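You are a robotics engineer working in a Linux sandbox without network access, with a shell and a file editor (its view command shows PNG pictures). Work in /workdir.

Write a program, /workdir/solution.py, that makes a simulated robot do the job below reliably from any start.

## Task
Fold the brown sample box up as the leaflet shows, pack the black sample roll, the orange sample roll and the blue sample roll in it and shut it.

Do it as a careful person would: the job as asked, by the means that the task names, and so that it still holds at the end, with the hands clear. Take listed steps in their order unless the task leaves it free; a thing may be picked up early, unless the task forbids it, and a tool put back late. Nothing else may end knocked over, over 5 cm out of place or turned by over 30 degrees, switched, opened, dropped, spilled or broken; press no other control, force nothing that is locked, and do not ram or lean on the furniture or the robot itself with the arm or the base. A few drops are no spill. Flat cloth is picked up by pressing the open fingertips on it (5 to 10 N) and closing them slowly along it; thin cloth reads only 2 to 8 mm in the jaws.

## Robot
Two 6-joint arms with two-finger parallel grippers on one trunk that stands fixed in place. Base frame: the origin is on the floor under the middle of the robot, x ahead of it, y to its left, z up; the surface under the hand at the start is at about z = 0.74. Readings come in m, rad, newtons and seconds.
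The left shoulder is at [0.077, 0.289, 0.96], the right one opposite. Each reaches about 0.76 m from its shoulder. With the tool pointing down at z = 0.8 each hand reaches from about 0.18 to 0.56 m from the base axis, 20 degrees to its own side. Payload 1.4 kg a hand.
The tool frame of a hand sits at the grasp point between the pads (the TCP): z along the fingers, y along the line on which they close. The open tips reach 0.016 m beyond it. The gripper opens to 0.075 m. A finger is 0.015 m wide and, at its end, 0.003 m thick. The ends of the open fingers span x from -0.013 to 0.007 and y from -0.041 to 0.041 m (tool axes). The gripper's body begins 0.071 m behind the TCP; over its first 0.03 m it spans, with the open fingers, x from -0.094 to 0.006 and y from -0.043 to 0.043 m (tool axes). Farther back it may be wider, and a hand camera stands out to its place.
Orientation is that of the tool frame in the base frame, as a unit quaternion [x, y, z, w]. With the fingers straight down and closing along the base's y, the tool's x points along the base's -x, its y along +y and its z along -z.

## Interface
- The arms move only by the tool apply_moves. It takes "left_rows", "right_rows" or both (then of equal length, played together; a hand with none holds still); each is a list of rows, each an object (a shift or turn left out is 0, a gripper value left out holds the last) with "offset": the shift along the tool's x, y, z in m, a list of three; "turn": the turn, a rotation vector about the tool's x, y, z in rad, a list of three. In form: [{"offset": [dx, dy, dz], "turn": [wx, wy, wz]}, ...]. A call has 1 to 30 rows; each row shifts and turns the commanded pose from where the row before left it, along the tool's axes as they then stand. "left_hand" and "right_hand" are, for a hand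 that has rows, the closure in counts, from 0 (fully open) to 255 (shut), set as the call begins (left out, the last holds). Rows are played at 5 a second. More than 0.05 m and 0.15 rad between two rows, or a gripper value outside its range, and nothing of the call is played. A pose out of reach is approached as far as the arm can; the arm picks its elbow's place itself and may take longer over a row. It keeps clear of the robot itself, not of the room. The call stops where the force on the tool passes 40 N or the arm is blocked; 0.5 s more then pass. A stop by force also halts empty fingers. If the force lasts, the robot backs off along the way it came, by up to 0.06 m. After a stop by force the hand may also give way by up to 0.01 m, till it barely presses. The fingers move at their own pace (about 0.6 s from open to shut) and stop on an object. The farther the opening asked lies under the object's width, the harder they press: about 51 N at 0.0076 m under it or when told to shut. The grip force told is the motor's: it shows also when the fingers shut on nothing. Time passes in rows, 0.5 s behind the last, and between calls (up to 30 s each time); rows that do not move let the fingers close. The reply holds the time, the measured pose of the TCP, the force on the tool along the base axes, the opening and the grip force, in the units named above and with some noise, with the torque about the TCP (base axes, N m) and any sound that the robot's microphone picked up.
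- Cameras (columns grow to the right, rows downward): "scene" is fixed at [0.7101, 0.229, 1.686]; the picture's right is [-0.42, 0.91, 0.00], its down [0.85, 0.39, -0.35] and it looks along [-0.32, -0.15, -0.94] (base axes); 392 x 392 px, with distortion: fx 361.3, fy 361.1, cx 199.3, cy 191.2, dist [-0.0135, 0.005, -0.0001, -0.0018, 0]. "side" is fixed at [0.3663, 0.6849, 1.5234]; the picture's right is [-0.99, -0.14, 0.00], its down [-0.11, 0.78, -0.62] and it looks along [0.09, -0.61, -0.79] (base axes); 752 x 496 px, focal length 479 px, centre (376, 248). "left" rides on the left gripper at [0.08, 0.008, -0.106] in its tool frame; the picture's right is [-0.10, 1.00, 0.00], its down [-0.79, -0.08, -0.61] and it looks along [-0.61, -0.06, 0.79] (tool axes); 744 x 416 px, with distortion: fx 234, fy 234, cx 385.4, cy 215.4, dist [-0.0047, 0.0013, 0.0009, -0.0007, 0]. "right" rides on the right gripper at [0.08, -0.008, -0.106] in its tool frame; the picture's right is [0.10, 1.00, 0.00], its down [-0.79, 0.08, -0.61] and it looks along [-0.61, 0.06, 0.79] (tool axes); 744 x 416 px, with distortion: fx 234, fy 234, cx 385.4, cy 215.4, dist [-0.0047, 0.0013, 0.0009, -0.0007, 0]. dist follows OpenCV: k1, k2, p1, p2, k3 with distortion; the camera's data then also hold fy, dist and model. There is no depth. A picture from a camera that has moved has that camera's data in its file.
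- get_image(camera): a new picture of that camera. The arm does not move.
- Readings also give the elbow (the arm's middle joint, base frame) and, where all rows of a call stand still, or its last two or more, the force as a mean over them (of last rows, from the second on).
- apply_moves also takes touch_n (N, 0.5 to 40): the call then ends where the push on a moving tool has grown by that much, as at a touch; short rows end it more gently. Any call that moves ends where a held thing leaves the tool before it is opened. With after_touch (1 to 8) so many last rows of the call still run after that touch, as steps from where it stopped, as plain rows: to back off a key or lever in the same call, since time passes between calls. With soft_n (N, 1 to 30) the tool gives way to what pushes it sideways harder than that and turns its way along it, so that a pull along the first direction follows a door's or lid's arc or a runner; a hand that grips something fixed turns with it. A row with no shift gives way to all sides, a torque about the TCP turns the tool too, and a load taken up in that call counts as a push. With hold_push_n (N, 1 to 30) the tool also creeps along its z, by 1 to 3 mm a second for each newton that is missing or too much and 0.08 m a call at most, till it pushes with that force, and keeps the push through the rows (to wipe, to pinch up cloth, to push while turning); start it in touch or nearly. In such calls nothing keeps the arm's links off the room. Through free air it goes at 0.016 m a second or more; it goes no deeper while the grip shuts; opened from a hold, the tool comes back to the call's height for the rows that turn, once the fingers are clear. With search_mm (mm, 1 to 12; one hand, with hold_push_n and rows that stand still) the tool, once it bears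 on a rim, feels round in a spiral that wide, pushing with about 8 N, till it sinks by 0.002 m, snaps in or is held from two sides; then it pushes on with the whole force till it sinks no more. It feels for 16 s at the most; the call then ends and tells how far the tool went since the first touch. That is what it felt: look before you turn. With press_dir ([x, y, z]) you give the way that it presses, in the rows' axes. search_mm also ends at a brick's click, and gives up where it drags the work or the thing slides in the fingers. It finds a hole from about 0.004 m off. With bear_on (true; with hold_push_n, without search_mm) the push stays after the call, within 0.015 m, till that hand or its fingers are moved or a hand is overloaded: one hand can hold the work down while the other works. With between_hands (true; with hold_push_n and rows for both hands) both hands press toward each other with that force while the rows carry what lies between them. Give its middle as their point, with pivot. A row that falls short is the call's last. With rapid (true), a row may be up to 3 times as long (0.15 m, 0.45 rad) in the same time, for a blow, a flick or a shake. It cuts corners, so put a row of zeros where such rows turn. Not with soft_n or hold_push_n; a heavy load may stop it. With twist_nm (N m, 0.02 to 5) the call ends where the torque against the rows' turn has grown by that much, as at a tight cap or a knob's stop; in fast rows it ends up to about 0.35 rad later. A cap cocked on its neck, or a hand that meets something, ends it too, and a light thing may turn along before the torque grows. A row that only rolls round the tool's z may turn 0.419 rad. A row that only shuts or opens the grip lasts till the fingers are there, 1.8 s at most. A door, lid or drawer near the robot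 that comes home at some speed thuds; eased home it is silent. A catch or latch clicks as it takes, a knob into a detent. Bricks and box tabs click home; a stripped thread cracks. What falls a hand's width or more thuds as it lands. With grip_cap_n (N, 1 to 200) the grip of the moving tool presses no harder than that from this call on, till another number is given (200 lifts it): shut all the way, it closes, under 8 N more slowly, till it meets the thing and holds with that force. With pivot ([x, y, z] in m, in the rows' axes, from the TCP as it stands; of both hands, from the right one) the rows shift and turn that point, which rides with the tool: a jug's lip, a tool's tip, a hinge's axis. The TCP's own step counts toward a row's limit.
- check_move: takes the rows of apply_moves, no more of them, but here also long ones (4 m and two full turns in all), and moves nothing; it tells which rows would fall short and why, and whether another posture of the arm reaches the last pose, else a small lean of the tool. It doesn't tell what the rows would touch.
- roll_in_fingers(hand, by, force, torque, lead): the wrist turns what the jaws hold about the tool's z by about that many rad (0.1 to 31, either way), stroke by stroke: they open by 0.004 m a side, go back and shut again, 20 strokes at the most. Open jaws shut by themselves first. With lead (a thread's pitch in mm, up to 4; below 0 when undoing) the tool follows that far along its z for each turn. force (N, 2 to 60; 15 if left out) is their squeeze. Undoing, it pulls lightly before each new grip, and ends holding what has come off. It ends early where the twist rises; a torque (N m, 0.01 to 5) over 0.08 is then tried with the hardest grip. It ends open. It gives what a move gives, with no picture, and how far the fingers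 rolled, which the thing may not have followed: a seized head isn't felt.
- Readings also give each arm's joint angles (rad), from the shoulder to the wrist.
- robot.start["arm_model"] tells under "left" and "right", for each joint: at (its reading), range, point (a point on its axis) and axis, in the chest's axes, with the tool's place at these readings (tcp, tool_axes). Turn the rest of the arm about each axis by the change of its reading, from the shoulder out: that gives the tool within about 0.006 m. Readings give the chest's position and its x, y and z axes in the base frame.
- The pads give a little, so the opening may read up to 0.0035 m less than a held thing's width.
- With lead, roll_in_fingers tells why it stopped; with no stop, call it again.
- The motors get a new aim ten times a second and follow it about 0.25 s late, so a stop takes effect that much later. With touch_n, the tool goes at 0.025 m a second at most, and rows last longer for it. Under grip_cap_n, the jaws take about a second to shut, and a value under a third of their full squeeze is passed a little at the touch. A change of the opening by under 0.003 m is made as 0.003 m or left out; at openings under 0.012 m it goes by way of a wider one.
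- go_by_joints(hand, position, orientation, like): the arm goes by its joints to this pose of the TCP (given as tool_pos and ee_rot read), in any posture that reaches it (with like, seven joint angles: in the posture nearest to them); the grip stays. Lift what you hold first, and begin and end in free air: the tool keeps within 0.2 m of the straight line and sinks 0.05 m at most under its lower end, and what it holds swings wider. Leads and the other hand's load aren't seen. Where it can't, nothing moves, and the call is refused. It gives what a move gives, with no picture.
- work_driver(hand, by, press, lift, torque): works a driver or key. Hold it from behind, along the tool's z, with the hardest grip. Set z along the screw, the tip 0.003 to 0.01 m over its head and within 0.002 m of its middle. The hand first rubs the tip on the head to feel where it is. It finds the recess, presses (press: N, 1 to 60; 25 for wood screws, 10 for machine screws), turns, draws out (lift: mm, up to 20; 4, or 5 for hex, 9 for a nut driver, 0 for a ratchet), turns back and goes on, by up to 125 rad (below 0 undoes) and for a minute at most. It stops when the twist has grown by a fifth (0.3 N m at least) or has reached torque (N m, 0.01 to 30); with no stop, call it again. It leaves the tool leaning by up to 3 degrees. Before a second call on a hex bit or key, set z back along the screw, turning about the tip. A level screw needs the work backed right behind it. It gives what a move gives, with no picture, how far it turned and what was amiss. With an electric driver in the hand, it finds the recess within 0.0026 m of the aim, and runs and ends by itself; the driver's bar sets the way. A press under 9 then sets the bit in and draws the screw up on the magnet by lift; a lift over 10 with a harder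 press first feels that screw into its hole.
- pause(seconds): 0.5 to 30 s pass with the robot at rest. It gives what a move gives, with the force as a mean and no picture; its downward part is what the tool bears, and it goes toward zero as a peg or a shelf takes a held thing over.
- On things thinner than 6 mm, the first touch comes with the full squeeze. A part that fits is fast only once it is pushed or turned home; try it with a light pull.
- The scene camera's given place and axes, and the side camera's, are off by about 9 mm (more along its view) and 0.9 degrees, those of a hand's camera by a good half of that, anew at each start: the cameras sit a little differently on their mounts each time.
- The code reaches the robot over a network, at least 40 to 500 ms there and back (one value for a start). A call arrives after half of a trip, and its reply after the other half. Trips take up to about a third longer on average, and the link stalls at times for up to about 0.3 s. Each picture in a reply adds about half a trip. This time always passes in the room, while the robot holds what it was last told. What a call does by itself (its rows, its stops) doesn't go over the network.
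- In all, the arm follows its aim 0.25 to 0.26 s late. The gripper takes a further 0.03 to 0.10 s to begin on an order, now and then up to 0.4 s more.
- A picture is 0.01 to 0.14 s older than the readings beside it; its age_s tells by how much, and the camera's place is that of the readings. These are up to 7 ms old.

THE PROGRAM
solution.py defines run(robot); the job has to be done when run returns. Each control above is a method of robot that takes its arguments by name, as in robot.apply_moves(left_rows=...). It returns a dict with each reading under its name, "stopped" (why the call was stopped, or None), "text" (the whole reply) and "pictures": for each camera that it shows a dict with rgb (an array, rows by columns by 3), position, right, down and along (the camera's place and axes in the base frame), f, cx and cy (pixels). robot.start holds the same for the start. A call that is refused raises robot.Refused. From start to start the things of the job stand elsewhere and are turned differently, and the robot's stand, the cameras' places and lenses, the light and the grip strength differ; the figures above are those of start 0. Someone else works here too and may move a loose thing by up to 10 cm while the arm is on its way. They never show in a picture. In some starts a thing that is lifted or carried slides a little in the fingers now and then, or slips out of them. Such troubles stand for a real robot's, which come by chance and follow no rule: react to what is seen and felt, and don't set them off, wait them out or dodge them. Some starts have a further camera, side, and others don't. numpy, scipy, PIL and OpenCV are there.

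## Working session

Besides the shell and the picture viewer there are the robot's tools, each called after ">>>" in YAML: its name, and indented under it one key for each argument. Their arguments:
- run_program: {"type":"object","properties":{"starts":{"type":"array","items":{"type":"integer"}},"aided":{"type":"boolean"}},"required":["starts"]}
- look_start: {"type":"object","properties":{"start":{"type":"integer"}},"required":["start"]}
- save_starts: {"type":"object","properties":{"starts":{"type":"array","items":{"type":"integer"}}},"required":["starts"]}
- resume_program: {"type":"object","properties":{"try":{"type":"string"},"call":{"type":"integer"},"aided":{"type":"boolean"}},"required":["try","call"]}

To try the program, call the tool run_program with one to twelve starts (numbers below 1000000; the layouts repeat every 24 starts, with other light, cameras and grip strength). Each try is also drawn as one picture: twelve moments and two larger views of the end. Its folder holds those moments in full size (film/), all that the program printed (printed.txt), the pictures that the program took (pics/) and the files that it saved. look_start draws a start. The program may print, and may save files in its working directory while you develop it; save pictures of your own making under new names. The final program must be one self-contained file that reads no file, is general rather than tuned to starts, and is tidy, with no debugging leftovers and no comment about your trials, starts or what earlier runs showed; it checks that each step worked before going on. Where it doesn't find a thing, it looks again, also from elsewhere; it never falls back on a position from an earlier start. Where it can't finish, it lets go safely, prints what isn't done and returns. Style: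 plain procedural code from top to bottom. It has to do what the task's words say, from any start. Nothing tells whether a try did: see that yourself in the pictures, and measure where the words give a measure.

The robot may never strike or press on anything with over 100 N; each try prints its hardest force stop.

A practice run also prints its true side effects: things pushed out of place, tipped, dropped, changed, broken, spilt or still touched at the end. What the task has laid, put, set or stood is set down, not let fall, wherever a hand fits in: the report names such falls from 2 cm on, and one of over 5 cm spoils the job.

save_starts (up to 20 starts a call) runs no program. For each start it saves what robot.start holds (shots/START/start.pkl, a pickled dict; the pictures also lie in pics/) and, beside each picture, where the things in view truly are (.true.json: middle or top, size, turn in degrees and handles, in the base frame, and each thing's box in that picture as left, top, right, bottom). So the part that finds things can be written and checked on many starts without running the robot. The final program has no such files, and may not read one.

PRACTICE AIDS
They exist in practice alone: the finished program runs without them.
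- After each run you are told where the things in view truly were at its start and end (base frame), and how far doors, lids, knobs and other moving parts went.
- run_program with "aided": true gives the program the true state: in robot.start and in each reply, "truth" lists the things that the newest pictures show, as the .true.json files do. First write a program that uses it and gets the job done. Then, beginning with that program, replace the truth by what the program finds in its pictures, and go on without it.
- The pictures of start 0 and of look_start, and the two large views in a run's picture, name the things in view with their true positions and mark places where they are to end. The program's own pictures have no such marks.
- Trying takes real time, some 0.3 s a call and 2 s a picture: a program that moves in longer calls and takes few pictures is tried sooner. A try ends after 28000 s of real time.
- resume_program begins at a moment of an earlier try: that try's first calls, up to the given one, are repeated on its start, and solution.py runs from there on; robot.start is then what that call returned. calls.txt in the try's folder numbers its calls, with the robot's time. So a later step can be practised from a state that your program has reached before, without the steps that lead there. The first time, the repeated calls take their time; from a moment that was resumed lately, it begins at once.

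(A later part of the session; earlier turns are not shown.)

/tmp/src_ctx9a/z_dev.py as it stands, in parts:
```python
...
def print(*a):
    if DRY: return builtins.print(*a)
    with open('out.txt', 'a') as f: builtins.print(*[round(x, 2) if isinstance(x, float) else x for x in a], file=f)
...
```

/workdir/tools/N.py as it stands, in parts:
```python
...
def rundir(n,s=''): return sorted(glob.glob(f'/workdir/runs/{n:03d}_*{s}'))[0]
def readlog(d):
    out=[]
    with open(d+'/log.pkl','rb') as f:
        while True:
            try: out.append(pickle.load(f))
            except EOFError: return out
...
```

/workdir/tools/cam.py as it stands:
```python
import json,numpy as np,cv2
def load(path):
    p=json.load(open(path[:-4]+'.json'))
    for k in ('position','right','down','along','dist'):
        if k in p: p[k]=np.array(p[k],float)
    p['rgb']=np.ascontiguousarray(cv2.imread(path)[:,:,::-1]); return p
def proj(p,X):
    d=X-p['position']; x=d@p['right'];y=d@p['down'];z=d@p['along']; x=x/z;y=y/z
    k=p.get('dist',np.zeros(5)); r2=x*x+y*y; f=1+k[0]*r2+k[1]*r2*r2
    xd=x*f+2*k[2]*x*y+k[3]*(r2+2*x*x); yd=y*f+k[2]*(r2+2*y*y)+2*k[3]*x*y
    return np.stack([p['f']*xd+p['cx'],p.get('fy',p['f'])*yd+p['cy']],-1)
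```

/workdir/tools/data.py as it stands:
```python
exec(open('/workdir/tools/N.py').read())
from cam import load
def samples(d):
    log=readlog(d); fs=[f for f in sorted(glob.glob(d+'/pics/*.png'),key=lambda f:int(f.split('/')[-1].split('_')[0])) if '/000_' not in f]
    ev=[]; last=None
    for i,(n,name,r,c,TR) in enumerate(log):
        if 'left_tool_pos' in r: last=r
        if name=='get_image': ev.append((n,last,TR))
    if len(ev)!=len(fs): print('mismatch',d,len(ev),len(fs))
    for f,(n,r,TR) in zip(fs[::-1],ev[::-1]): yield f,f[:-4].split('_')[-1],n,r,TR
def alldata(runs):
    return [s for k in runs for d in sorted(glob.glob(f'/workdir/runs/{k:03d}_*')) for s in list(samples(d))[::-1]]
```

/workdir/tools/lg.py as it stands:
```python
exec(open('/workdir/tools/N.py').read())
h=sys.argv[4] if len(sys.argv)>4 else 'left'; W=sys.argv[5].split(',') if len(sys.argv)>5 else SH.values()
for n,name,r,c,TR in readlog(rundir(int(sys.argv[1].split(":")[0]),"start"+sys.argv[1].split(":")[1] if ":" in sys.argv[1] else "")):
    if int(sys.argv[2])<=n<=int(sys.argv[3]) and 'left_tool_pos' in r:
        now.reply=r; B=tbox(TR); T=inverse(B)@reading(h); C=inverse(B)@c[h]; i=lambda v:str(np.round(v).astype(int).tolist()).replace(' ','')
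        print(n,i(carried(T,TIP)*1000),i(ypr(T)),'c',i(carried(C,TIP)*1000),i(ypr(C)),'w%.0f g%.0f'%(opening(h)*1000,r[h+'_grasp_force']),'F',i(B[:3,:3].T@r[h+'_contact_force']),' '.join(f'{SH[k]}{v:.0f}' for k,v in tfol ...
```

```bash
cd /workdir
for f in g1 h2 h3 h4; do echo "== $f"; cat exp/$f.py; done; grep -h '|' runs/06[45]_*/out.txt | cut -c1-200 | head -40; grep -h -i "heard" -r runs/055*/ --include=*.txt | head -3; cat runs/065_start21/out.txt | tail -50 | cut -c1-170
```

```text
== g1
for n in ('carry_for','let_go','hold_front','raise_back_wall','fold_in_air','pinch_flap'): traced(n)
def shift_held(tool,*needs):
    old=now.seen['right']; move('right',command_for('right',shift(.004*Z)@tool))
    carry_for('right',shift(.004*Z)@tool,*needs); now.box=now.seen['right']@inverse(old)@now.box
    move('right',pushing('right',tool,-15*Z),step=.012)
def run(robot):
    begin(robot); WATCH[:]='LBE RBE BW LID FL LW RW'.split()
    park('right'); park('left')
    H=('right',front_holds()); S=('left',swing_ways(33,106,.3175))
    tip_box('left',tipping(1,70),H,S); park('left'); mark('tipped')
    tool=hold_front('right',S[1][0]); raise_back_wall('left'); park('left'); now.tool=tool; mark('bw')
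    H=('right',np.array([[tool,shift(-.015*Z)@tool]]))
    for w,sec in zip(WINGS,(30,120)):
        shift_held(tool,H,('left',wing_ways(w,now.folds['back wall'])))
        ways=wing_ways(w,now.folds['back wall']); i,s=best_way('left',ways,arm_balls('right',reading('right'))); print('wing',i,s)
        fold_in_air('left',ways[i],sec); park('left'); mark(w[0]+'w')
    shift_held(tool,H,('left',flap_ways(now.folds['back wall'])),('left',flap_pinch_ways(now.folds['back wall'])))
    ways=flap_ways(now.folds['back wall']); i,s=best_way('left',ways,arm_balls('right',reading('right'))); print('flap',i,s)
    fold_in_air('left',ways[i],30); mark('flap')
    pinch_flap('left'); park('left'); mark('pinched')
== h2
for n in ('drag_to','hold_down','break_crease','sweep_side','sweep_ear','hold_front','raise_back_wall','fold_in_air','shift_held','shut_lid'): traced(n)
def tray(robot):
    park('right'); calib('left'); calib('right'); park('right'); WATCH[:]='LS RS BW'.split()
    drag_for(*[n for s in SIDES for n in heave_needs(s,'left')+[('left',side_sweep_ways(s)),('right',side_holds(s))]]); park('left'); mark('placed')
    for s in SIDES: break_crease(s,'left')
    mark('broken')
    if min(now.folds[s] for s in SIDES)<6: return
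    for s in SIDES: sweep_side(s,156)
    mark('sides'); WATCH[:]='LS RS LBE RBE'.split()
    if min(now.folds[s] for s in SIDES)<60: return
    hold_down('right',floor_holds(-1),np.vstack([ear_sweep_ways(s)[0] for s in BACK_EARS]),-22*Z)
    for e in BACK_EARS: sweep_ear('left',e)
    mark('be')
def lid(robot):
    WATCH[:]='LBE RBE BW LID FL LW RW'.split()
    park('right'); park('left')
    hold_down('right',floor_holds(-1),np.vstack([ear_sweep_ways(s)[0] for s in BACK_EARS]),-22*Z)
    for e in BACK_EARS: sweep_ear('left',e)
    park('left'); withdraw('right'); mark('be'); WATCH[:]='BW LID FL LW RW'.split()
    hold_front(swing_ways()[0]); shift_held(('left',swing_ways()))
    raise_back_wall(); mark('bw')
    if lid_tilt()<40: return
    for w,sec in zip(WINGS,(30,90)):
        shift_held(('left',wing_ways(w,lid_tilt()))); fold_in_air(wing_ways(w,lid_tilt()),sec); mark(w[0]+'w')
    shift_held(('left',flap_ways(lid_tilt()))); fold_in_air(flap_ways(lid_tilt()),60); mark('flap')
def run(robot):
    begin(robot); (lid if STATE else tray)(robot)
== h3
for n in ('hold_front','raise_back_wall','fold_in_air','shift_held','shut_lid'): traced(n)
def run(robot):
    begin(robot); WATCH[:]='BW LID FL LW RW'.split()
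    guess_bw(); now.folds=tfolds(); tell('go')
    for w,last,sec in ((WINGS[0],135,120),(WINGS[1],100,0),(WINGS[1],148,30)):
        shift_held(('left',wing_ways(w,last))); fold_in_air(wing_ways(w,last),sec); mark(w[0]+'w%d'%last)
        if DRY: TR[w]={'now':.61*last}; now.folds=tfolds()
    shift_held(('left',flap_ways(lid_tilt()))); fold_in_air(flap_ways(lid_tilt()),60); mark('flap')
== h4
for n in ('hold_front','fold_in_air','bend_lid_up','shift_held','shut_lid','let_go'): traced(n)
def run(robot):
    begin(robot); WATCH[:]='BW LID FL LW RW'.split()
    w=WINGS[0]; shift_held(('left',wing_ways(w,149))); fold_in_air(wing_ways(w,149),30); mark('wings')
    shift_held(('left',flap_ways(lid_tilt()))); fold_in_air(flap_ways(lid_tilt()),30); mark('flap')
    park('left')
    shift_held(('left',lid_push_ways()),('right',stop_ways())); bend_lid_up(); mark('up')
    if DRY: TR['back wall']={'now':60}; now.folds=tfolds()
    move('right',command_for('right',now.hold)); let_go('right',now.hold,0.04); mark('free')
    shut_lid()
   | 285 stopped in row 5 (left hand): the arm was blocked; the commanded pose is now the 
   | 69  left hand out of reach, approached as far as the arm can: row 1 (row 1: the arm would meet the robot's body; short by 0.007 m and 0.017 rad)
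   | 73 stopped in row 1 (left hand): the force on the tool passed its limit at 40 N (th 
   | 294 stopped in row 2 (right hand): the force on the tool passed its limit at 45 N (t 
   | 304 stopped in row 6 (left hand): the arm was blocked (hand on something outside); t 
   | 305 stopped in row 25 (left hand): the arm was blocked (hand on something outside);  
   | 113 stopped in row 13 (left hand): the held thing left the tool; the commanded pose  
   | 248 stopped in row 3 (right hand): the force on the tool passed its limit at 40 N (t 
   | 271  left hand out of reach, approached as far as the arm can: row 5 (row 5: the arm would meet the other arm; short by 0.009 m and 0.105 rad)
   | 277  right hand out of reach, approached as far as the arm can: row 2 (row 2: the arm would meet the other arm; short by 0.004 m and 0.0 rad)
   | 370  heard: click, click
180 take=True LS84 RS80 LFE3 RFE-13 box 0.350 -0.011 11 tip[-88,-115,24] w2.1 F[0,-1,1]
181   there LS83 RS80 LFE144 RFE-13 box 0.350 -0.011 11 tilt1 tip[-60,-47,36] w2.1 F[3,6,6]
184   settled LS84 RS80 LFE143 RFE-13 box 0.350 -0.011 11 tilt1 tip[-64,-57,26] w2.1 F[-1,0,-1]
189 ear LS84 RS80 LFE85 RFE-13 box 0.351 -0.012 11 tip[-45,-83,68] w24.8 F[-1,0,-2]
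ear 144 0 0.6
198 take=True LS84 RS80 LFE85 box 0.351 -0.012 11 tip[88,-118,26] w2.1 F[1,0,2]
199   there LS84 RS83 LFE85 RFE145 box 0.351 -0.012 11 tilt2 tip[72,-74,34] w2.1 F[-7,-8,2]
203   settled LS84 RS81 LFE85 RFE145 box 0.351 -0.012 11 tilt1 tip[68,-58,28] w2.1 F[1,-1,4]
208 ear LS84 RS81 LFE85 RFE86 box 0.351 -0.012 11 tip[49,-87,82] w24.8 F[0,0,-1]
211 MARK fe LS84 RS81 LFE85 RFE86 box 0.351 -0.012 11
220 take=True LS84 RS81 LFE85 RFE86 box 0.352 -0.012 11 tip[86,28,24] w2.1 F[-2,2,1]
carry [ 0.39 -0.02 10.  ] 0.58
224 move_box_for LS84 RS81 LFE85 RFE86 box 0.391 -0.009 8
tip 3 0.58
234 take=True LS83 RS81 LFE85 RFE86 box 0.390 -0.009 8 tip[-84,-49,18] w2.1 F[-1,-1,0]
235   tip LS84 RS81 LFE85 RFE86 FW9 box 0.389 -0.012 9 tilt10 tip[-84,-54,23] w2.1 F[2,3,0]
236   tip LS84 RS81 LFE85 RFE86 FW19 box 0.390 -0.018 9 tilt21 tip[-86,-60,29] w2.1 F[4,5,1]
237   tip LS84 RS81 LFE85 RFE86 FW31 box 0.392 -0.026 9 tilt31 tip[-86,-66,32] w2.1 F[2,4,2]
238   tip LS84 RS81 LFE85 RFE86 FW42 box 0.393 -0.037 9 tilt42 tip[-86,-74,36] w2.1 F[1,3,3]
239   tip LS84 RS81 LFE85 RFE86 FW53 box 0.395 -0.049 9 tilt53 tip[-87,-80,39] w2.1 F[1,2,5]
carry [0.4025 0.03   5.    ] 0.58
245 tip_box LS83 RS81 LFE85 RFE86 FW28 box 0.401 0.028 4 tip[-87,-33,56] w35.0 F[-3,-5,-1]
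245 MARK strip LS83 RS81 LFE85 RFE86 FW28 box 0.401 0.028 4
245 move_box_for LS83 RS81 LFE85 RFE86 FW28 box 0.401 0.028 4
roll 0 0.6
hold 0 0.6
253 hold_down LS83 RS81 LFE85 RFE86 FW28 box 0.401 0.028 4 tip[-4,35,-1] w0.0 F[0,1,24]
260   (18, 0, 0) [ -30. -180.   11.] LS83 RS81 LFE85 RFE86 FW28 box 0.401 0.028 4 tip[-32,-203,15] w50.0 F[-8,-9,17]
261   (36, 1, 1) [ -30. -169.   32.] LS83 RS81 LFE85 RFE86 FW34 box 0.401 0.028 4 tip[-33,-179,26] w50.0 F[-1,-3,-1]
262   (55, 3, 2) [ -30. -151.   50.] LS83 RS81 LFE85 RFE86 FW53 WT6 IW5 box 0.401 0.028 4 tip[-30,-153,49] w50.0 F[-4,-3,0]
263   (76, 6, 4) [ -30. -124.   63.] LS83 RS81 LFE87 RFE87 FW78 WT7 IW5 box 0.401 0.028 4 tip[-30,-125,61] w50.0 F[-3,-4,-3]
264   (88, 14, 9) [ -30. -102.   64.] LS82 RS81 LFE104 RFE102 FW92 WT11 IW8 box 0.401 0.028 4 tip[-31,-106,64] w49.7 F[-3,-6,0]
265   (89, 35, 12) [-30. -89.  60.] LS82 RS81 LFE116 RFE111 FW93 WT37 IW12 box 0.401 0.028 4 tip[-32,-94,60] w49.7 F[-5,-7,4]
266   ready 1.5 LS82 RS81 LFE116 RFE111 FW93 WT63 IW12 box 0.401 0.028 4 tip[-31,-89,53] w50.0 F[-2,-6,5]
267   down 1.5 LS82 RS82 LFE117 RFE111 FW93 WT58 IW32 box 0.401 0.028 4 tip[-32,-90,48] w49.7 F[-5,-7,24]
268   ready 0.0 LS82 RS82 LFE108 RFE108 FW92 WT61 IW26 box 0.401 0.028 4 tip[-30,-90,50] w50.0 F[3,1,3]
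269   down 0.0 LS82 RS82 LFE106 RFE106 FW92 WT54 IW45 box 0.401 0.028 4 tip[-31,-91,46] w49.7 F[-4,-6,24]
270   ready -1.5 LS83 RS83 LFE98 RFE98 FW91 WT58 IW37 box 0.401 0.028 4 tip[-29,-92,48] w50.0 F[2,1,2]
271   down -1.5 LS86 RS86 LFE89 RFE89 FW88 WT64 IW96 box 0.401 0.028 4 tip[-41,-98,9] w50.4 F[2,2,3]
272 pinch LS88 RS88 LFE90 RFE90 FW90 WT68 IW112 box 0.401 0.028 4 tip[-39,-88,12] w8.4 F[-4,-3,3]
274 aside LS88 RS88 LFE90 RFE90 FW90 WT68 IW112 box 0.401 0.028 4 tip[-38,-87,14] w9.1 F[-2,1,5]
274 MARK pinch LS88 RS88 LFE90 RFE90 FW90 WT68 IW112 box 0.401 0.028 4
press 31 -0.06
281   push 5 LS88 RS88 LFE90 RFE90 FW90 WT67 IW113 box 0.404 0.031 4 tip[56,-77,36] w0.0 F[-8,7,3]
282   push 12 LS88 RS88 LFE90 RFE90 FW90 WT67 IW113 box 0.404 0.031 4 tip[56,-77,34] w0.0 F[-1,0,11]
283   push 20 LS88 RS88 LFE90 RFE90 FW90 WT67 IW113 box 0.404 0.031 4 tip[56,-76,32] w0.0 F[1,-2,18]
284   push 28 LS88 RS88 LFE90 RFE90 FW90 WT67 IW113 box 0.404 0.031 4 tip[55,-74,28] w0.0 F[0,-1,25]
   | 285 stopped in row 5 (left hand): the arm was blocked; the commanded pose is now the 
285   push 35 LS88 RS88 LFE90 RFE90 FW90 WT68 IW112 box 0.404 0.030 4 tip[55,-78,36] w0.0 F[-4,4,1]
291 MARK fw LS88 RS88 LFE86 RFE86 FW57 WT39 IW83 box 0.407 0.032 5 tilt10
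```

```bash
cd /workdir; for r in 058 059 061 062; do echo == $r; cat runs/${r}_*/out.txt 2>/dev/null | cut -c1-130 | grep -v '^[0-9]*    ' | head -48; done; cat tools/ev.py
```

```text
== 058
== 059
== 061
== 062
exec(open('/workdir/tools/data.py').read())
import time,os
D=alldata(RUNS if 'RUNS' in globals() else range(58,66))
CAST={};TIPS={}
def prep(f,h,n,r,TR):
    d=os.path.dirname(f); key=d.split('_')[-1]; now.reply=r
    if key not in CAST:
        now.cast={}; s=key.split('/')[0][5:]; now.tips={k:np.zeros(3) for k in SIGN}
        for c in SIGN:
            g=f'/workdir/shots/{s}/pics/000_{c}.png'; now.reply=pickle.load(open(f'/workdir/shots/{s}/start.pkl','rb')); now.tips[c]=find_tips(c,view_of(c,load(g)))
        CAST[key]=now.cast; TIPS[key]=now.tips
    now.cast=CAST[key]; now.tips=TIPS[key]; now.reply=r
    return hide_arms(view_of(h,load(f)),h)
def overlay(f,view,box,folds,txt=''):
    im=cv2.imread(f); e=edges_in(view,box@frames(folds)); like=evidence(view,e,np.array([-.7,.7]))[0].max(1)
    for q,i,l in zip(e.pixels,e.kinds,like): cv2.circle(im,tuple(np.int32(q*4)),5,[(0,255,255),(255,255,0),(255,0,0)][i] if l>.4 else (0,0,255),-1,cv2.LINE_AA,2)
    if 'scene' not in f: im=im[::-1,::-1].copy()
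    for i,t in enumerate(txt.split('\n')): cv2.putText(im,t,(4,14+16*i),0,.5,(255,0,255),1,cv2.LINE_AA)
    return im
```

```bash
cd /workdir; for r in 058 059 061; do echo == $r; cat runs/${r}_*/printed.txt | cut -c1-120 | grep -v '^[0-9]*    ' | head -44; done; grep -n "|" runs/06[45]_*/out.txt | cut -c1-110; cat tools/data.py; grep -B3 -A3 "held thing" runs/065*/out.txt | cut -c1-150
```

```text
== 058
hold 0 0.6
390 hold_down LBE71 RBE66 box 0.398 0.162 -6 tip[-6,-36,0] w0.0 F[-2,0,20]
ear 7 0.5505882352941176
398   5 8 f2.0 LBE115 RBE67 box 0.398 0.162 -6 tip[-97,82,32] w58.3 F[-2,0,0]
399   13 13 f0.0 LBE138 RBE67 box 0.398 0.162 -6 tip[-95,67,31] w58.3 F[-3,0,2]
400   pinched LBE156 RBE67 box 0.398 0.162 -6 tip[-89,57,25] w34.8 F[-1,1,0]
403 sweep_ear LBE84 RBE67 box 0.398 0.162 -6 tip[-91,59,73] w44.7 F[4,0,-1]
ear 6 0.5576470588235294
411   5 8 f2.0 LBE84 RBE85 box 0.398 0.162 -6 tip[63,79,25] w57.7 F[2,1,-1]
412   13 12 f0.8 LBE84 RBE81 box 0.398 0.162 -6 tip[69,63,27] w57.7 F[3,0,-1]
413   14 14 f2.3 LBE84 RBE81 box 0.398 0.162 -6 tip[83,57,32] w57.7 F[-1,1,-1]
414   pinched LBE84 RBE81 box 0.398 0.162 -6 tip[71,54,23] w28.1 F[0,1,2]
417 sweep_ear LBE84 RBE81 box 0.398 0.162 -6 tip[62,59,62] w45.2 F[0,0,-2]
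420 MARK be LBE84 RBE81 box 0.398 0.161 -6
front hold 0 0.6
430 hold_front  box 0.398 0.164 -5
433 shift_held  box 0.424 0.086 -2
swing 7 0.5066666666666666
443   taken FL14 box 0.432 0.085 -2 tilt25 tip[3,300,8] w2.0 F[0,0,1]
454   settled LID24 box 0.424 0.106 -1 tilt4 tip[3,61,213] w2.0 F[7,0,1]
455   held LID23 box 0.422 0.102 -2 tilt4 tip[2,59,214] w2.0 F[5,0,0]
459 raise_back_wall LID10 box 0.422 0.101 -2 tilt3
459 MARK bw LID10 box 0.422 0.101 -2 tilt3
== 059
459 go BW36 LID10 box 0.422 0.101 -2 tilt3
462 shift_held BW32 LID10 box 0.433 0.064 23 tilt1
air 11 0.5223529411764706
471   taken BW36 LID10 RW10 box 0.434 0.065 23 tip[92,209,118] w2.0 F[0,0,0]
479   settled BW61 LID14 FL-12 RW130 box 0.433 0.069 22 tilt3 tip[66,132,167] w2.6 F[4,0,0]
483   held BW62 LID12 FL-11 RW134 box 0.434 0.065 21 tilt4 tip[67,129,168] w2.6 F[2,1,-2]
487 fold_in_air BW32 LID10 RW80 box 0.430 0.066 23 tilt2
487 MARK rw135 BW32 LID10 RW80 box 0.430 0.066 23 tilt2
490 shift_held BW32 LID9 RW80 box 0.426 0.032 -22 tilt3
air 12 0.5152941176470588
499   taken BW34 LID8 LW11 RW80 box 0.425 0.032 -22 tilt2 tip[-94,215,112] w2.0 F[-1,1,1]
507   settled BW52 LID7 LW99 RW80 box 0.419 0.037 -22 tilt2 tip[-77,171,150] w2.0 F[0,0,-2]
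507   held BW52 LID7 LW99 RW80 box 0.419 0.037 -22 tilt2 tip[-77,171,150] w2.0 F[0,0,-2]
511 fold_in_air BW33 LID8 LW54 RW80 box 0.418 0.038 -22
511 MARK lw100 BW33 LID8 LW54 RW80 box 0.418 0.038 -22
514 shift_held BW33 LID8 LW54 RW80 box 0.441 0.014 8
air 0 0.6
523   taken BW32 LID8 LW64 RW80 box 0.441 0.014 9 tip[-89,209,124] w2.0 F[-1,1,-1]
531   settled BW45 LID10 LW148 RW80 box 0.441 0.016 8 tilt2 tip[-64,179,147] w2.0 F[0,0,-1]
532   held BW45 LID10 LW148 RW80 box 0.442 0.016 8 tilt2 tip[-65,179,147] w2.0 F[0,0,-1]
536 fold_in_air BW33 LID8 LW88 RW80 box 0.442 0.016 8 tilt1
536 MARK lw148 BW33 LID8 LW88 RW80 box 0.442 0.016 8 tilt1
536 shift_held BW33 LID8 LW88 RW80 box 0.442 0.016 8 tilt1
air 17 0.452336535751085
545   taken BW33 LID10 FL12 LW88 RW80 box 0.442 0.016 8 tilt1 tip[-1,245,143] w2.0 F[0,1,1]
550   settled BW17 LID8 FL146 LW88 RW80 box 0.444 0.017 7 tip[-5,271,64] w2.0 F[-5,4,2]
552   held BW17 LID8 FL146 LW88 RW80 box 0.445 0.016 7 tip[-4,270,64] w2.0 F[-1,0,1]
556 fold_in_air BW29 LID9 FL87 LW88 RW80 box 0.442 0.017 9 tilt1
556 MARK flap BW29 LID9 FL87 LW88 RW80 box 0.442 0.017 9 tilt1
== 061
536 shift_held BW33 LID8 FL-4 LW89 RW80 box 0.440 0.015 8 tilt1
air 12 0.5152941176470588
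545   taken BW34 LID8 FL-4 LW89 RW91 box 0.440 0.015 8 tilt1 tip[76,204,125] w2.0 F[0,0,0]
553   settled BW37 LID12 FL-11 LW89 RW142 box 0.440 0.014 7 tilt2 tip[65,180,148] w4.1 F[1,2,1]
554   held BW39 LID12 FL-11 LW89 RW143 box 0.439 0.014 7 tilt2 tip[66,179,149] w3.5 F[2,0,0]
558 fold_in_air BW36 LID8 FL-4 LW89 RW85 box 0.434 0.017 8 tilt2
558 MARK wings BW36 LID8 FL-4 LW89 RW85 box 0.434 0.017 8 tilt2
558 shift_held BW36 LID8 FL-4 LW89 RW85 box 0.434 0.017 8 tilt2
air 17 0.47498065366626696
567   taken BW36 LID10 FL10 LW89 RW85 box 0.434 0.016 8 tilt1 tip[0,242,147] w2.0 F[-1,0,1]
575   settled BW20 LID9 FL142 LW89 RW85 box 0.436 0.015 7 tip[-7,266,75] w2.0 F[-2,3,2]
576   held BW20 LID9 FL142 LW89 RW85 box 0.437 0.014 7 tip[-7,266,75] w2.0 F[-1,1,2]
580 fold_in_air BW33 LID9 FL85 LW89 RW85 box 0.434 0.016 8 tilt1
580 MARK flap BW33 LID9 FL85 LW89 RW85 box 0.434 0.016 8 tilt1
581 shift_held BW32 LID9 FL85 LW89 RW85 box 0.434 0.016 8 tilt1
push 0 0.6
586   4 5 f2.0 BW43 LID12 FL85 LW89 RW85 box 0.434 0.015 8 tilt1 tip[-13,191,137] w0.0 F[1,1,0]
587   9 9 f0.0 BW52 LID14 FL85 LW89 RW85 box 0.434 0.015 8 tilt1 tip[-13,160,152] w0.0 F[0,0,-1]
588   13 13 f0.7 BW62 LID17 FL85 LW89 RW85 box 0.434 0.015 8 tilt1 tip[-13,127,165] w0.0 F[-4,1,0]
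589   17 17 f1.1 BW70 LID20 FL85 LW89 RW85 box 0.434 0.015 8 tilt1 tip[-11,94,168] w0.0 F[0,1,0]
590   21 21 f1.7 BW80 LID21 FL85 LW89 RW85 box 0.434 0.015 8 tilt1 tip[-14,63,165] w0.0 F[-1,2,-2]
591   25 25 f2.7 BW90 LID22 FL85 LW89 RW85 box 0.434 0.015 8 tilt1 tip[-15,37,153] w0.0 F[-2,2,0]
592   27 27 f3.0 BW91 LID28 FL85 LW89 RW85 box 0.434 0.015 8 tilt1 tip[-16,26,146] w0.0 F[-6,4,1]
593   held BW91 LID28 FL85 LW89 RW85 box 0.435 0.015 8 tilt1 tip[-15,25,145] w0.0 F[-1,1,1]
595 bend_lid_up BW47 LID13 FL85 LW89 RW85 box 0.435 0.015 8 tilt1
595 MARK up BW47 LID13 FL85 LW89 RW85 box 0.435 0.015 8 tilt1
599 let_go BW44 LID12 FL85 LW89 RW85 box 0.452 0.023 9 tip[-15,-89,90] w39.4 F[1,1,-1]
599 MARK free BW44 LID12 FL85 LW89 RW85 box 0.452 0.023 9
push 0 0.6
610   4 5 f2.0 BW53 LID13 FL85 LW89 RW85 box 0.453 0.017 9 tip[-13,157,157] w0.0 F[0,0,-2]
611   9 9 f0.6 BW62 LID15 FL85 LW89 RW85 box 0.453 0.017 9 tip[-11,124,165] w0.0 F[0,1,-1]
612   13 13 f1.1 BW72 LID17 FL85 LW89 RW85 box 0.454 0.017 9 tilt1 tip[-11,90,170] w0.0 F[-1,0,0]
613   17 17 f1.8 BW82 LID19 FL85 LW89 RW85 box 0.453 0.017 9 tip[-13,59,164] w0.0 F[-2,2,-1]
614   21 21 f2.5 BW90 LID21 FL85 LW89 RW85 box 0.453 0.017 9 tip[-15,34,151] w0.0 F[-2,2,0]
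615   25 24 f2.6 BW91 LID32 FL85 LW89 RW85 box 0.453 0.017 9 tip[-15,16,136] w0.0 F[-2,2,1]
616   28 27 f2.8 BW91 LID42 FL85 LW89 RW85 box 0.453 0.017 9 tip[-17,3,122] w0.0 F[-5,5,0]
617   31 30 f2.8 BW91 LID51 FL85 LW89 RW85 box 0.453 0.017 9 tip[-18,-7,107] w0.0 F[-1,2,1]
618   34 34 f3.0 BW91 LID62 FL85 LW89 RW86 box 0.453 0.017 9 tip[-19,-16,89] w0.0 F[-6,3,0]
619   38 38 f3.0 BW91 LID76 FL85 LW89 RW86 box 0.453 0.017 9 tip[-20,-25,65] w0.0 F[2,1,2]
620   41 39 f3.1 BW91 LID78 FL85 LW89 RW86 box 0.453 0.017 9 tip[-20,-26,61] w0.0 F[0,2,8]
621   41 39 f5.1 BW91 LID78 FL85 LW89 RW86 box 0.453 0.017 9 tip[-20,-26,60] w0.0 F[1,1,10]
622   41 39 f6.0 BW91 LID78 FL85 LW89 RW86 box 0.453 0.017 9 tip[-20,-25,59] w0.0 F[-3,3,11]
623   41 39 f6.0 BW91 LID78 FL85 LW89 RW86 box 0.453 0.017 9 tip[-20,-25,59] w0.0 F[-3,4,12]
624   41 39 f6.0 BW91 LID78 FL85 LW89 RW86 box 0.453 0.017 9 tip[-20,-25,59] w0.0 F[-2,4,11]
runs/065_start21/out.txt:111:   | 285 stopped in row 5 (left hand): the arm was blocked; the commanded pose is
runs/065_start7/out.txt:26:   | 69  left hand out of reach, approached as far as the arm can: row 1 (row 1: th
runs/065_start7/out.txt:29:   | 73 stopped in row 1 (left hand): the force on the tool passed its limit at 40 
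runs/065_start7/out.txt:113:   | 294 stopped in row 2 (right hand): the force on the tool passed its limit at 
runs/065_start7/out.txt:120:   | 304 stopped in row 6 (left hand): the arm was blocked (hand on something outs
runs/065_start7/out.txt:122:   | 305 stopped in row 25 (left hand): the arm was blocked (hand on something out
runs/065_start8/out.txt:45:   | 113 stopped in row 13 (left hand): the held thing left the tool; the commanded
runs/065_start8/out.txt:93:   | 248 stopped in row 3 (right hand): the force on the tool passed its limit at 4
runs/065_start8/out.txt:114:   | 271  left hand out of reach, approached as far as the arm can: row 5 (row 5: 
runs/065_start8/out.txt:120:   | 277  right hand out of reach, approached as far as the arm can: row 2 (row 2:
exec(open('/workdir/tools/N.py').read())
from cam import load
def samples(d):
    log=readlog(d); fs=[f for f in sorted(glob.glob(d+'/pics/*.png'),key=lambda f:int(f.split('/')[-1].split('_')[0])) if '/000_' not in f]
    ev=[]; last=None
    for i,(n,name,r,c,TR) in enumerate(log):
        if 'left_tool_pos' in r: last=r
        if name=='get_image': ev.append((n,last,TR))
    if len(ev)!=len(fs): print('mismatch',d,len(ev),len(fs))
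    for f,(n,r,TR) in zip(fs[::-1],ev[::-1]): yield f,f[:-4].split('_')[-1],n,r,TR
def alldata(runs):
    return [s for k in runs for d in sorted(glob.glob(f'/workdir/runs/{k:03d}_*')) for s in list(samples(d))[::-1]]
runs/065_start8/out.txt-104 hold_down LS89 RS88 LBE-20 RBE-13 box 0.373 0.107 -4 tip[1,-109,18] w0.0 F[-2,-2,25]
runs/065_start8/out.txt-ear 150 0 0.6
runs/065_start8/out.txt-112 take=True LS87 RS88 LBE-5 RBE-13 box 0.371 0.107 -3 tip[-89,116,24] w2.1 F[1,0,1]
runs/065_start8/out.txt:   | 113 stopped in row 13 (left hand): the held thing left the tool; the commanded pose  
runs/065_start8/out.txt-113   there LS84 RS88 LBE-5 RBE-13 box 0.377 0.106 -6 tip[-53,90,27] w0.0 F[1,0,0]
runs/065_start8/out.txt-116   settled LS84 RS88 LBE-5 RBE-13 box 0.377 0.106 -6 tip[-66,55,24] w0.0 F[1,0,-1]
runs/065_start8/out.txt-121 ear LS84 RS88 LBE-5 RBE-13 box 0.377 0.106 -6 tip[-40,81,64] w24.9 F[-4,2,-1]
```

```bash
cd /workdir; sed -n 18,40p runs/065_start7/out.txt | cut -c1-190; python3 tools/lg.py 65:7 66 75 left LS,RS; sed -n 86,96p runs/065_start8/out.txt | cut -c1-170;  python3 tools/lg.py 65:8 245 249 right FW,RFE; python3 - <<E
exec(open('/workdir/tools/N.py').read())
import json
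for s in (0,14,3):
  T=json.load(open(f'/workdir/shots/{s}/pics/000_scene.true.json'))['things']
  for t in T:
    if 'sample box' not in t['name']: print(s,{k:v for k,v in t.items() if k!='box'})
L=readlog(rundir(65,'start21')); print(L[100][2]); print(L[0][2]['text'][:600])
E
```

```text
55   55.0 LS52 box 0.349 -0.032 17 tilt52 tip[28,11,156] w33.9 F[4,-2,0]
56   64.0 LS63 box 0.336 -0.036 18 tilt63 tip[-4,10,172] w33.9 F[3,-2,0]
57   shut LS66 RS13 box 0.333 -0.037 18 tilt66 tip[-6,10,172] w2.0 F[2,0,2]
59   held LS68 RS10 box 0.330 -0.037 18 tilt68 tip[-9,12,174] w2.0 F[1,-2,0]
60    LS45 RS33 box 0.356 -0.028 18 tilt45 tip[45,15,136] w2.0 F[4,-7,2]
64 MARK heaved LS38 RS78 box 0.370 -0.020 18 tilt3
carry [ 0.365 -0.02  20.   ] 0.59
66   there LS38 RS145 box 0.372 -0.016 21 tilt2 tip[75,8,34] w3.5 F[2,1,11]
   | 69  left hand out of reach, approached as far as the arm can: row 1 (row 1: the arm would meet the robot's body; short by 0.007 m and 0.017 rad)
69   settled LS38 RS150 box 0.370 -0.016 21 tilt2 tip[71,9,29] w2.7 F[3,-3,13]
carry [ 0.465  0.055 10.   ] 0.52
   | 73 stopped in row 1 (left hand): the force on the tool passed its limit at 40 N (th 
75 fold_held_side LS38 RS76 box 0.449 0.045 14
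75 MARK rs LS38 RS76 box 0.449 0.045 14
side 0 1.8
84 take=True LS52 RS76 box 0.454 0.047 15 tip[-92,-3,22] w2.0 F[0,1,0]
carry [ 0.3775  0.055  50.    ] 0.5
88   there LS142 RS77 box 0.391 0.059 51 tip[-56,-7,15] w2.3 F[-2,7,7]
91   settled LS146 RS77 box 0.385 0.056 52 tip[-63,-4,13] w2.0 F[1,-2,6]
carry [  0.3525   0.055  -10.    ] 0.49
97 fold_held_side LS82 RS77 box 0.365 0.052 -9
97 MARK sides LS82 RS77 box 0.365 0.052 -9
97 move_box_for LS82 RS77 LBE-13 RBE-24 box 0.365 0.052 -9
66 [62,4,19] [-83,33,61] c [51,15,-6] [-86,30,59] w4 g57 F [2,1,11] LS38 RS145 e0.92 
67 [61,4,19] [-83,33,61] c [51,15,-6] [-86,30,59] w3 g58 F [2,1,6] LS38 RS147 e0.92 
68 [60,4,14] [-82,34,62] c [42,26,-29] [-89,27,57] w3 g57 F [3,0,12] LS38 RS150 e0.69 
69 [59,4,14] [-81,35,62] c [34,39,-48] [-92,23,54] w3 g57 F [3,-3,13] LS38 RS150 e0.54 
70 [59,4,14] [-81,35,62] c [60,3,14] [-81,35,62] w2 g57 F [4,-2,13] LS38 RS152 e1.00 
71 [79,4,17] [-91,33,1] c [55,26,8] [-91,27,-1] w2 g57 F [1,1,20] LS38 RS91 e1.00 
72 [88,7,14] [-91,33,-12] c [126,33,11] [-90,27,-1] w2 g57 F [-6,-1,19] LS38 RS77 e1.00 
73 [86,11,6] [-92,33,-11] c [122,33,11] [-90,27,-1] w20 g0 F [7,-3,1] LS38 RS76 e1.00 stopped in row 1 (le
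74 [102,38,45] [-94,25,0] c [101,38,51] [-94,27,-1] w19 g0 F [7,-3,-2] LS38 RS76 e1.00 
carry [ 0.365  0.005 25.   ] 0.57
237 tip_box LS81 RS88 LFE85 RFE26 IW17 box 0.360 0.023 23 tip[81,-60,54] w35.1 F[7,2,-2]
237 MARK strip LS81 RS88 LFE85 RFE26 IW17 box 0.360 0.023 23
237 move_box_for LS81 RS88 LFE85 RFE26 IW17 box 0.360 0.023 23
roll 0 0.6
hold 0 0.6
244 hold_down LS81 RS88 LFE85 RFE26 IW17 box 0.360 0.023 23 tip[-7,42,-3] w0.0 F[0,3,28]
   | 248 stopped in row 3 (right hand): the force on the tool passed its limit at 40 N (t 
251   (18, 0, 0) [ -30. -180.   11.] LS81 RS88 LFE85 RFE26 IW17 box 0.360 0.022 23 tip[-8,-199,28] w49.8 F[-1,-6,9]
252   (36, 1, 1) [ -30. -169.   32.] LS81 RS88 LFE85 RFE26 IW17 box 0.360 0.022 23 tip[-23,-174,32] w50.1 F[4,-2,-3]
253   (55, 3, 2) [ -30. -151.   50.] LS81 RS88 LFE85 RFE26 IW17 box 0.360 0.022 23 tip[-29,-147,49] w50.1 F[2,0,-1]
245 [-233,-336,196] [-23,1,-2] c [-231,-340,194] [-23,0,0] w50 g0 F [1,-1,0] RFE26 e0.96 
246 [-22,-204,61] [0,25,26] c [-23,-203,59] [0,25,28] w50 g0 F [0,-1,2] RFE26 e1.00 
248 [3,-196,28] [5,31,25] c [-8,-202,-5] [3,28,24] w50 g0 F [1,0,0] RFE26 e1.00 stopped in row 3 (ri
249 [5,-196,17] [6,31,26] c [-8,-202,-5] [3,28,24] w50 g0 F [-1,2,9] RFE26 e1.00 
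0 {'name': 'black sample roll', 'centre': [0.392, -0.193, 0.752], 'size': [0.052, 0.051, 0.025], 'yaw': 142.0, 'tilt': 0, 'foot_top_z': [0.74, 0.765]}
0 {'name': 'orange sample roll', 'centre': [0.405, -0.094, 0.752], 'size': [0.052, 0.051, 0.025], 'yaw': 45.0, 'tilt': 0, 'foot_top_z': [0.74, 0.765]}
0 {'name': 'blue sample roll', 'centre': [0.558, -0.126, 0.752], 'size': [0.052, 0.051, 0.025], 'yaw': 1.0, 'tilt': 0, 'foot_top_z': [0.74, 0.765]}
14 {'name': 'black sample roll', 'centre': [0.59, -0.169, 0.752], 'size': [0.052, 0.051, 0.025], 'yaw': 157.0, 'tilt': 0, 'foot_top_z': [0.74, 0.765]}
14 {'name': 'orange sample roll', 'centre': [0.405, -0.171, 0.752], 'size': [0.052, 0.051, 0.025], 'yaw': -105.0, 'tilt': 0, 'foot_top_z': [0.74, 0.765]}
14 {'name': 'blue sample roll', 'centre': [0.697, -0.119, 0.752], 'size': [0.052, 0.051, 0.025], 'yaw': -163.0, 'tilt': 0, 'foot_top_z': [0.74, 0.765]}
3 {'name': 'black sample roll', 'centre': [0.396, -0.215, 0.752], 'size': [0.052, 0.051, 0.025], 'yaw': 131.0, 'tilt': 0, 'foot_top_z': [0.74, 0.765]}
3 {'name': 'orange sample roll', 'centre': [0.485, -0.204, 0.752], 'size': [0.052, 0.051, 0.025], 'yaw': -138.0, 'tilt': 0, 'foot_top_z': [0.74, 0.765]}
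3 {'name': 'blue sample roll', 'centre': [0.638, -0.142, 0.752], 'size': [0.052, 0.051, 0.025], 'yaw': -141.0, 'tilt': 0, 'foot_top_z': [0.74, 0.765]}
{'stopped': None, 'text': "t: 198.2\nleft_tool_pos: [0.308, 0.2686, 0.8295]\nleft_ee_rot: [-0.678, 0.728, -0.083, -0.063]\nleft_contact_force: [-1.3, 0.4, 1.6]\nleft_moment: [0.02, 0.07, -0.01]\nleft_opening: 0.0301\nleft_grasp_force: 0.2\nleft_joint angles: [-0.183, 0.159, 0.0, 2.358, 0.644, 1.363, 1.314]\nleft_elbow: [0.121, 0.311, 1.221]\nright_tool_pos: [0.3875, 0.0142, 0.7534]\nright_ee_rot: [0.017, 0.99, 0.139, -0.018]\nright_contact_force: [0.0, -0.5, 18.5]\nright_moment: [0.05, -0.14, -0.01]\nright_opening: 0.0\nright_grasp_force: 37.6\nright_joint angles: [0.616, 0.948, 0.0, 1.401, 0.653, 1.325, 0.668]\nright_elbow: [0.251, -0.1641, 1.1138]\nleft joints allow a turn about the tool's z of: [3.665, -0.698]\nchest position: [-0.0003, -0.0, 0.9598]\nchest axes: [[1.0, 0.0, 0.0003], [0.0, 1.0, 0.0], [-0.0003, 0.0, 1.0]]", 't': 198.2, 'left_tool_pos': [0.308, 0.2686, 0.8295], 'left_ee_rot': [-0.678, 0.728, -0.083, -0.063], 'left_contact_force': [-1.3, 0.4, 1.6], 'left_moment': [0.02, 0.07, -0.01], 'left_opening': 0.0301, 'left_grasp_force': 0.2, 'left_joint angles': [-0.183, 0.159, 0.0, 2.358, 0.644, 1.363, 1.314], 'left_elbow': [0.121, 0.311, 1.221], 'right_tool_pos': [0.3875, 0.0142, 0.7534], 'right_ee_rot': [0.017, 0.99, 0.139, -0.018], 'right_contact_force': [0.0, -0.5, 18.5], 'right_moment': [0.05, -0.14, -0.01], 'right_opening': 0.0, 'right_grasp_force': 37.6, 'right_joint angles': [0.616, 0.948, 0.0, 1.401, 0.653, 1.325, 0.668], 'right_elbow': [0.251, -0.1641, 1.1138], "left joints allow a turn about the tool's z of": [3.665, -0.698], 'chest position': [-0.0003, -0.0, 0.9598], 'chest axes': [[1.0, 0.0, 0.0003], [0.0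, 1.0, 0.0], [-0.0003, 0.0, 1.0]], 'truth': [{'name': 'brown sample box', 'centre': [0.395, 0.137, 0.742], 'size': [0.163, 0.173, 0.003], 'yaw': -2.0, 'tilt': 0, 'foot_top_z': [0.74, 0.743]}, {'name': 'black sample roll', 'centre': [0.345, -0.242, 0.752], 'size': [0.052, 0.051, 0.025], 'yaw': 69.0, 'tilt': 0, 'foot_top_z': [0.74, 0.765]}, {'name': 'brown sample box inside', 'top': [0.395, 0.139, 0.743], 'size': [0.136, 0.136], 'yaw': -2.0}, {'name': 'orange sample roll', 'centre': [0.471, -0.336, 0.752], 'size': [0.052, 0.051, 0.025], 'yaw': -123.0, 'tilt': 0, 'foot_top_z': [0.74, 0.765]}, {'name': 'blue sample roll', 'centre': [0.45, -0.189, 0.752], 'size': [0.052, 0.051, 0.025], 'yaw': 76.0, 'tilt': 0, 'foot_top_z': [0.74, 0.765]}, {'name': 'brown sample box wall top', 'centre': [0.39, 0.009, 0.741], 'moves': 'turns', 'axis': [-1.0, 0.04, 0.0], 'pivot': [0.39, 0.012, 0.741], 'now': 0.2, 'shut_open': [90.0, 0.0]}, {'name': 'brown sample box front wall', 'centre': [0.391, 0.031, 0.741], 'moves': 'turns', 'axis': [-1.0, 0.04, 0.0], 'pivot': [0.391, 0.05, 0.741], 'now': -0.0, 'shut_open': [90.0, 0.0]}, {'name': 'brown sample box inner wall', 'centre': [0.389, -0.013, 0.742], 'handles': [[0.388, -0.024, 0.742]], 'moves': 'turns', 'axis': [-1.0, 0.04, 0.0], 'pivot': [0.39, 0.006, 0.741], 'now': 0.0, 'shut_open': [90.0, 0.0]}, {'name': 'brown sample box left back ear', 'centre': [0.311, 0.245, 0.76], 'handles': [[0.309, 0.26, 0.752]], 'moves': 'turns', 'axis': [0.03, 0.0, -1.0], 'pivot': [0.316, 0.223, 0.761], 'now': -13.3, 'shut_open': [90.0, 0.0]}, {'name': 'brown sample box left front ear', 'centre': [0.303, 0.034, 0.76], 'handles': [[0.299, 0.017, 0.752]], 'moves': 'turns', 'axis': [-0.03, 0.0, 1.0], 'pivot': [0.309, 0.057, 0.761], 'now': -13.3, 'shut_open': [90.0, 0.0]},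 {'name': 'brown sample box right front ear', 'centre': [0.48, 0.028, 0.76], 'handles': [[0.484, 0.011, 0.755]], 'moves': 'turns', 'axis': [-0.08, 0.0, -1.0], 'pivot': [0.474, 0.051, 0.761], 'now': -17.0, 'shut_open': [90.0, 0.0]}, {'name': 'brown sample box left lid wing', 'centre': [0.311, 0.349, 0.742], 'handles': [[0.304, 0.357, 0.742]], 'moves': 'turns', 'axis': [0.04, 1.0, 0.0], 'pivot': [0.325, 0.346, 0.741], 'now': 1.4, 'shut_open': [90.0, 0.0]}, {'name': 'brown sample box back wall', 'centre': [0.399, 0.243, 0.742], 'moves': 'turns', 'axis': [1.0, -0.04, 0.0], 'pivot': [0.398, 0.223, 0.742], 'now': -0.0, 'shut_open': [90.0, 0.0]}, {'name': 'brown sample box left side', 'centre': [0.313, 0.14, 0.761], 'moves': 'turns', 'axis': [0.04, 1.0, 0.0], 'pivot': [0.313, 0.14, 0.742], 'now': 88.1, 'shut_open': [90.0, 0.0]}, {'name': 'brown sample box right side', 'centre': [0.477, 0.134, 0.761], 'moves': 'turns', 'axis': [-0.04, -1.0, 0.0], 'pivot': [0.476, 0.134, 0.742], 'now': 85.6, 'shut_open': [90.0, 0.0]}, {'name': 'brown sample box lid', 'centre': [0.402, 0.343, 0.741], 'moves': 'turns', 'axis': [1.0, -0.04, 0.0], 'pivot': [0.399, 0.261, 0.741], 'now': 0.0, 'shut_open': [90.0, 0.0]}]}
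t: 0.0
left_tool_pos: [0.2689, 0.0538, 0.953]
left_ee_rot: [0.002, 1.0, -0.002, 0.004]
left_contact_force: [-0.9, 0.5, 0.0]
left_moment: [0.0, 0.02, 0.02]
left_opening: 0.0749
left_grasp_force: 0.0
left_joint angles: [0.775, 0.305, 0.0, 1.578, 1.25, 1.574, 0.771]
left_elbow: [0.1309, 0.2301, 1.212]
right_tool_pos: [0.3266, -0.2214, 1.0059]
right_ee_rot: [0.001, 1.0, 0.003, -0.001]
right_contact_force: [0.9, 0.0, 0.1]
right_moment: [0.02, -0.02, -0.04]
right_opening: 0.0749
right_grasp_force: 0.0
right_joint angles: [0.246, 0.19, 0.0, 1.515, 1.438, 1.566, 0.246]
right_elbow: [0.128, -0.283, 1.2
```

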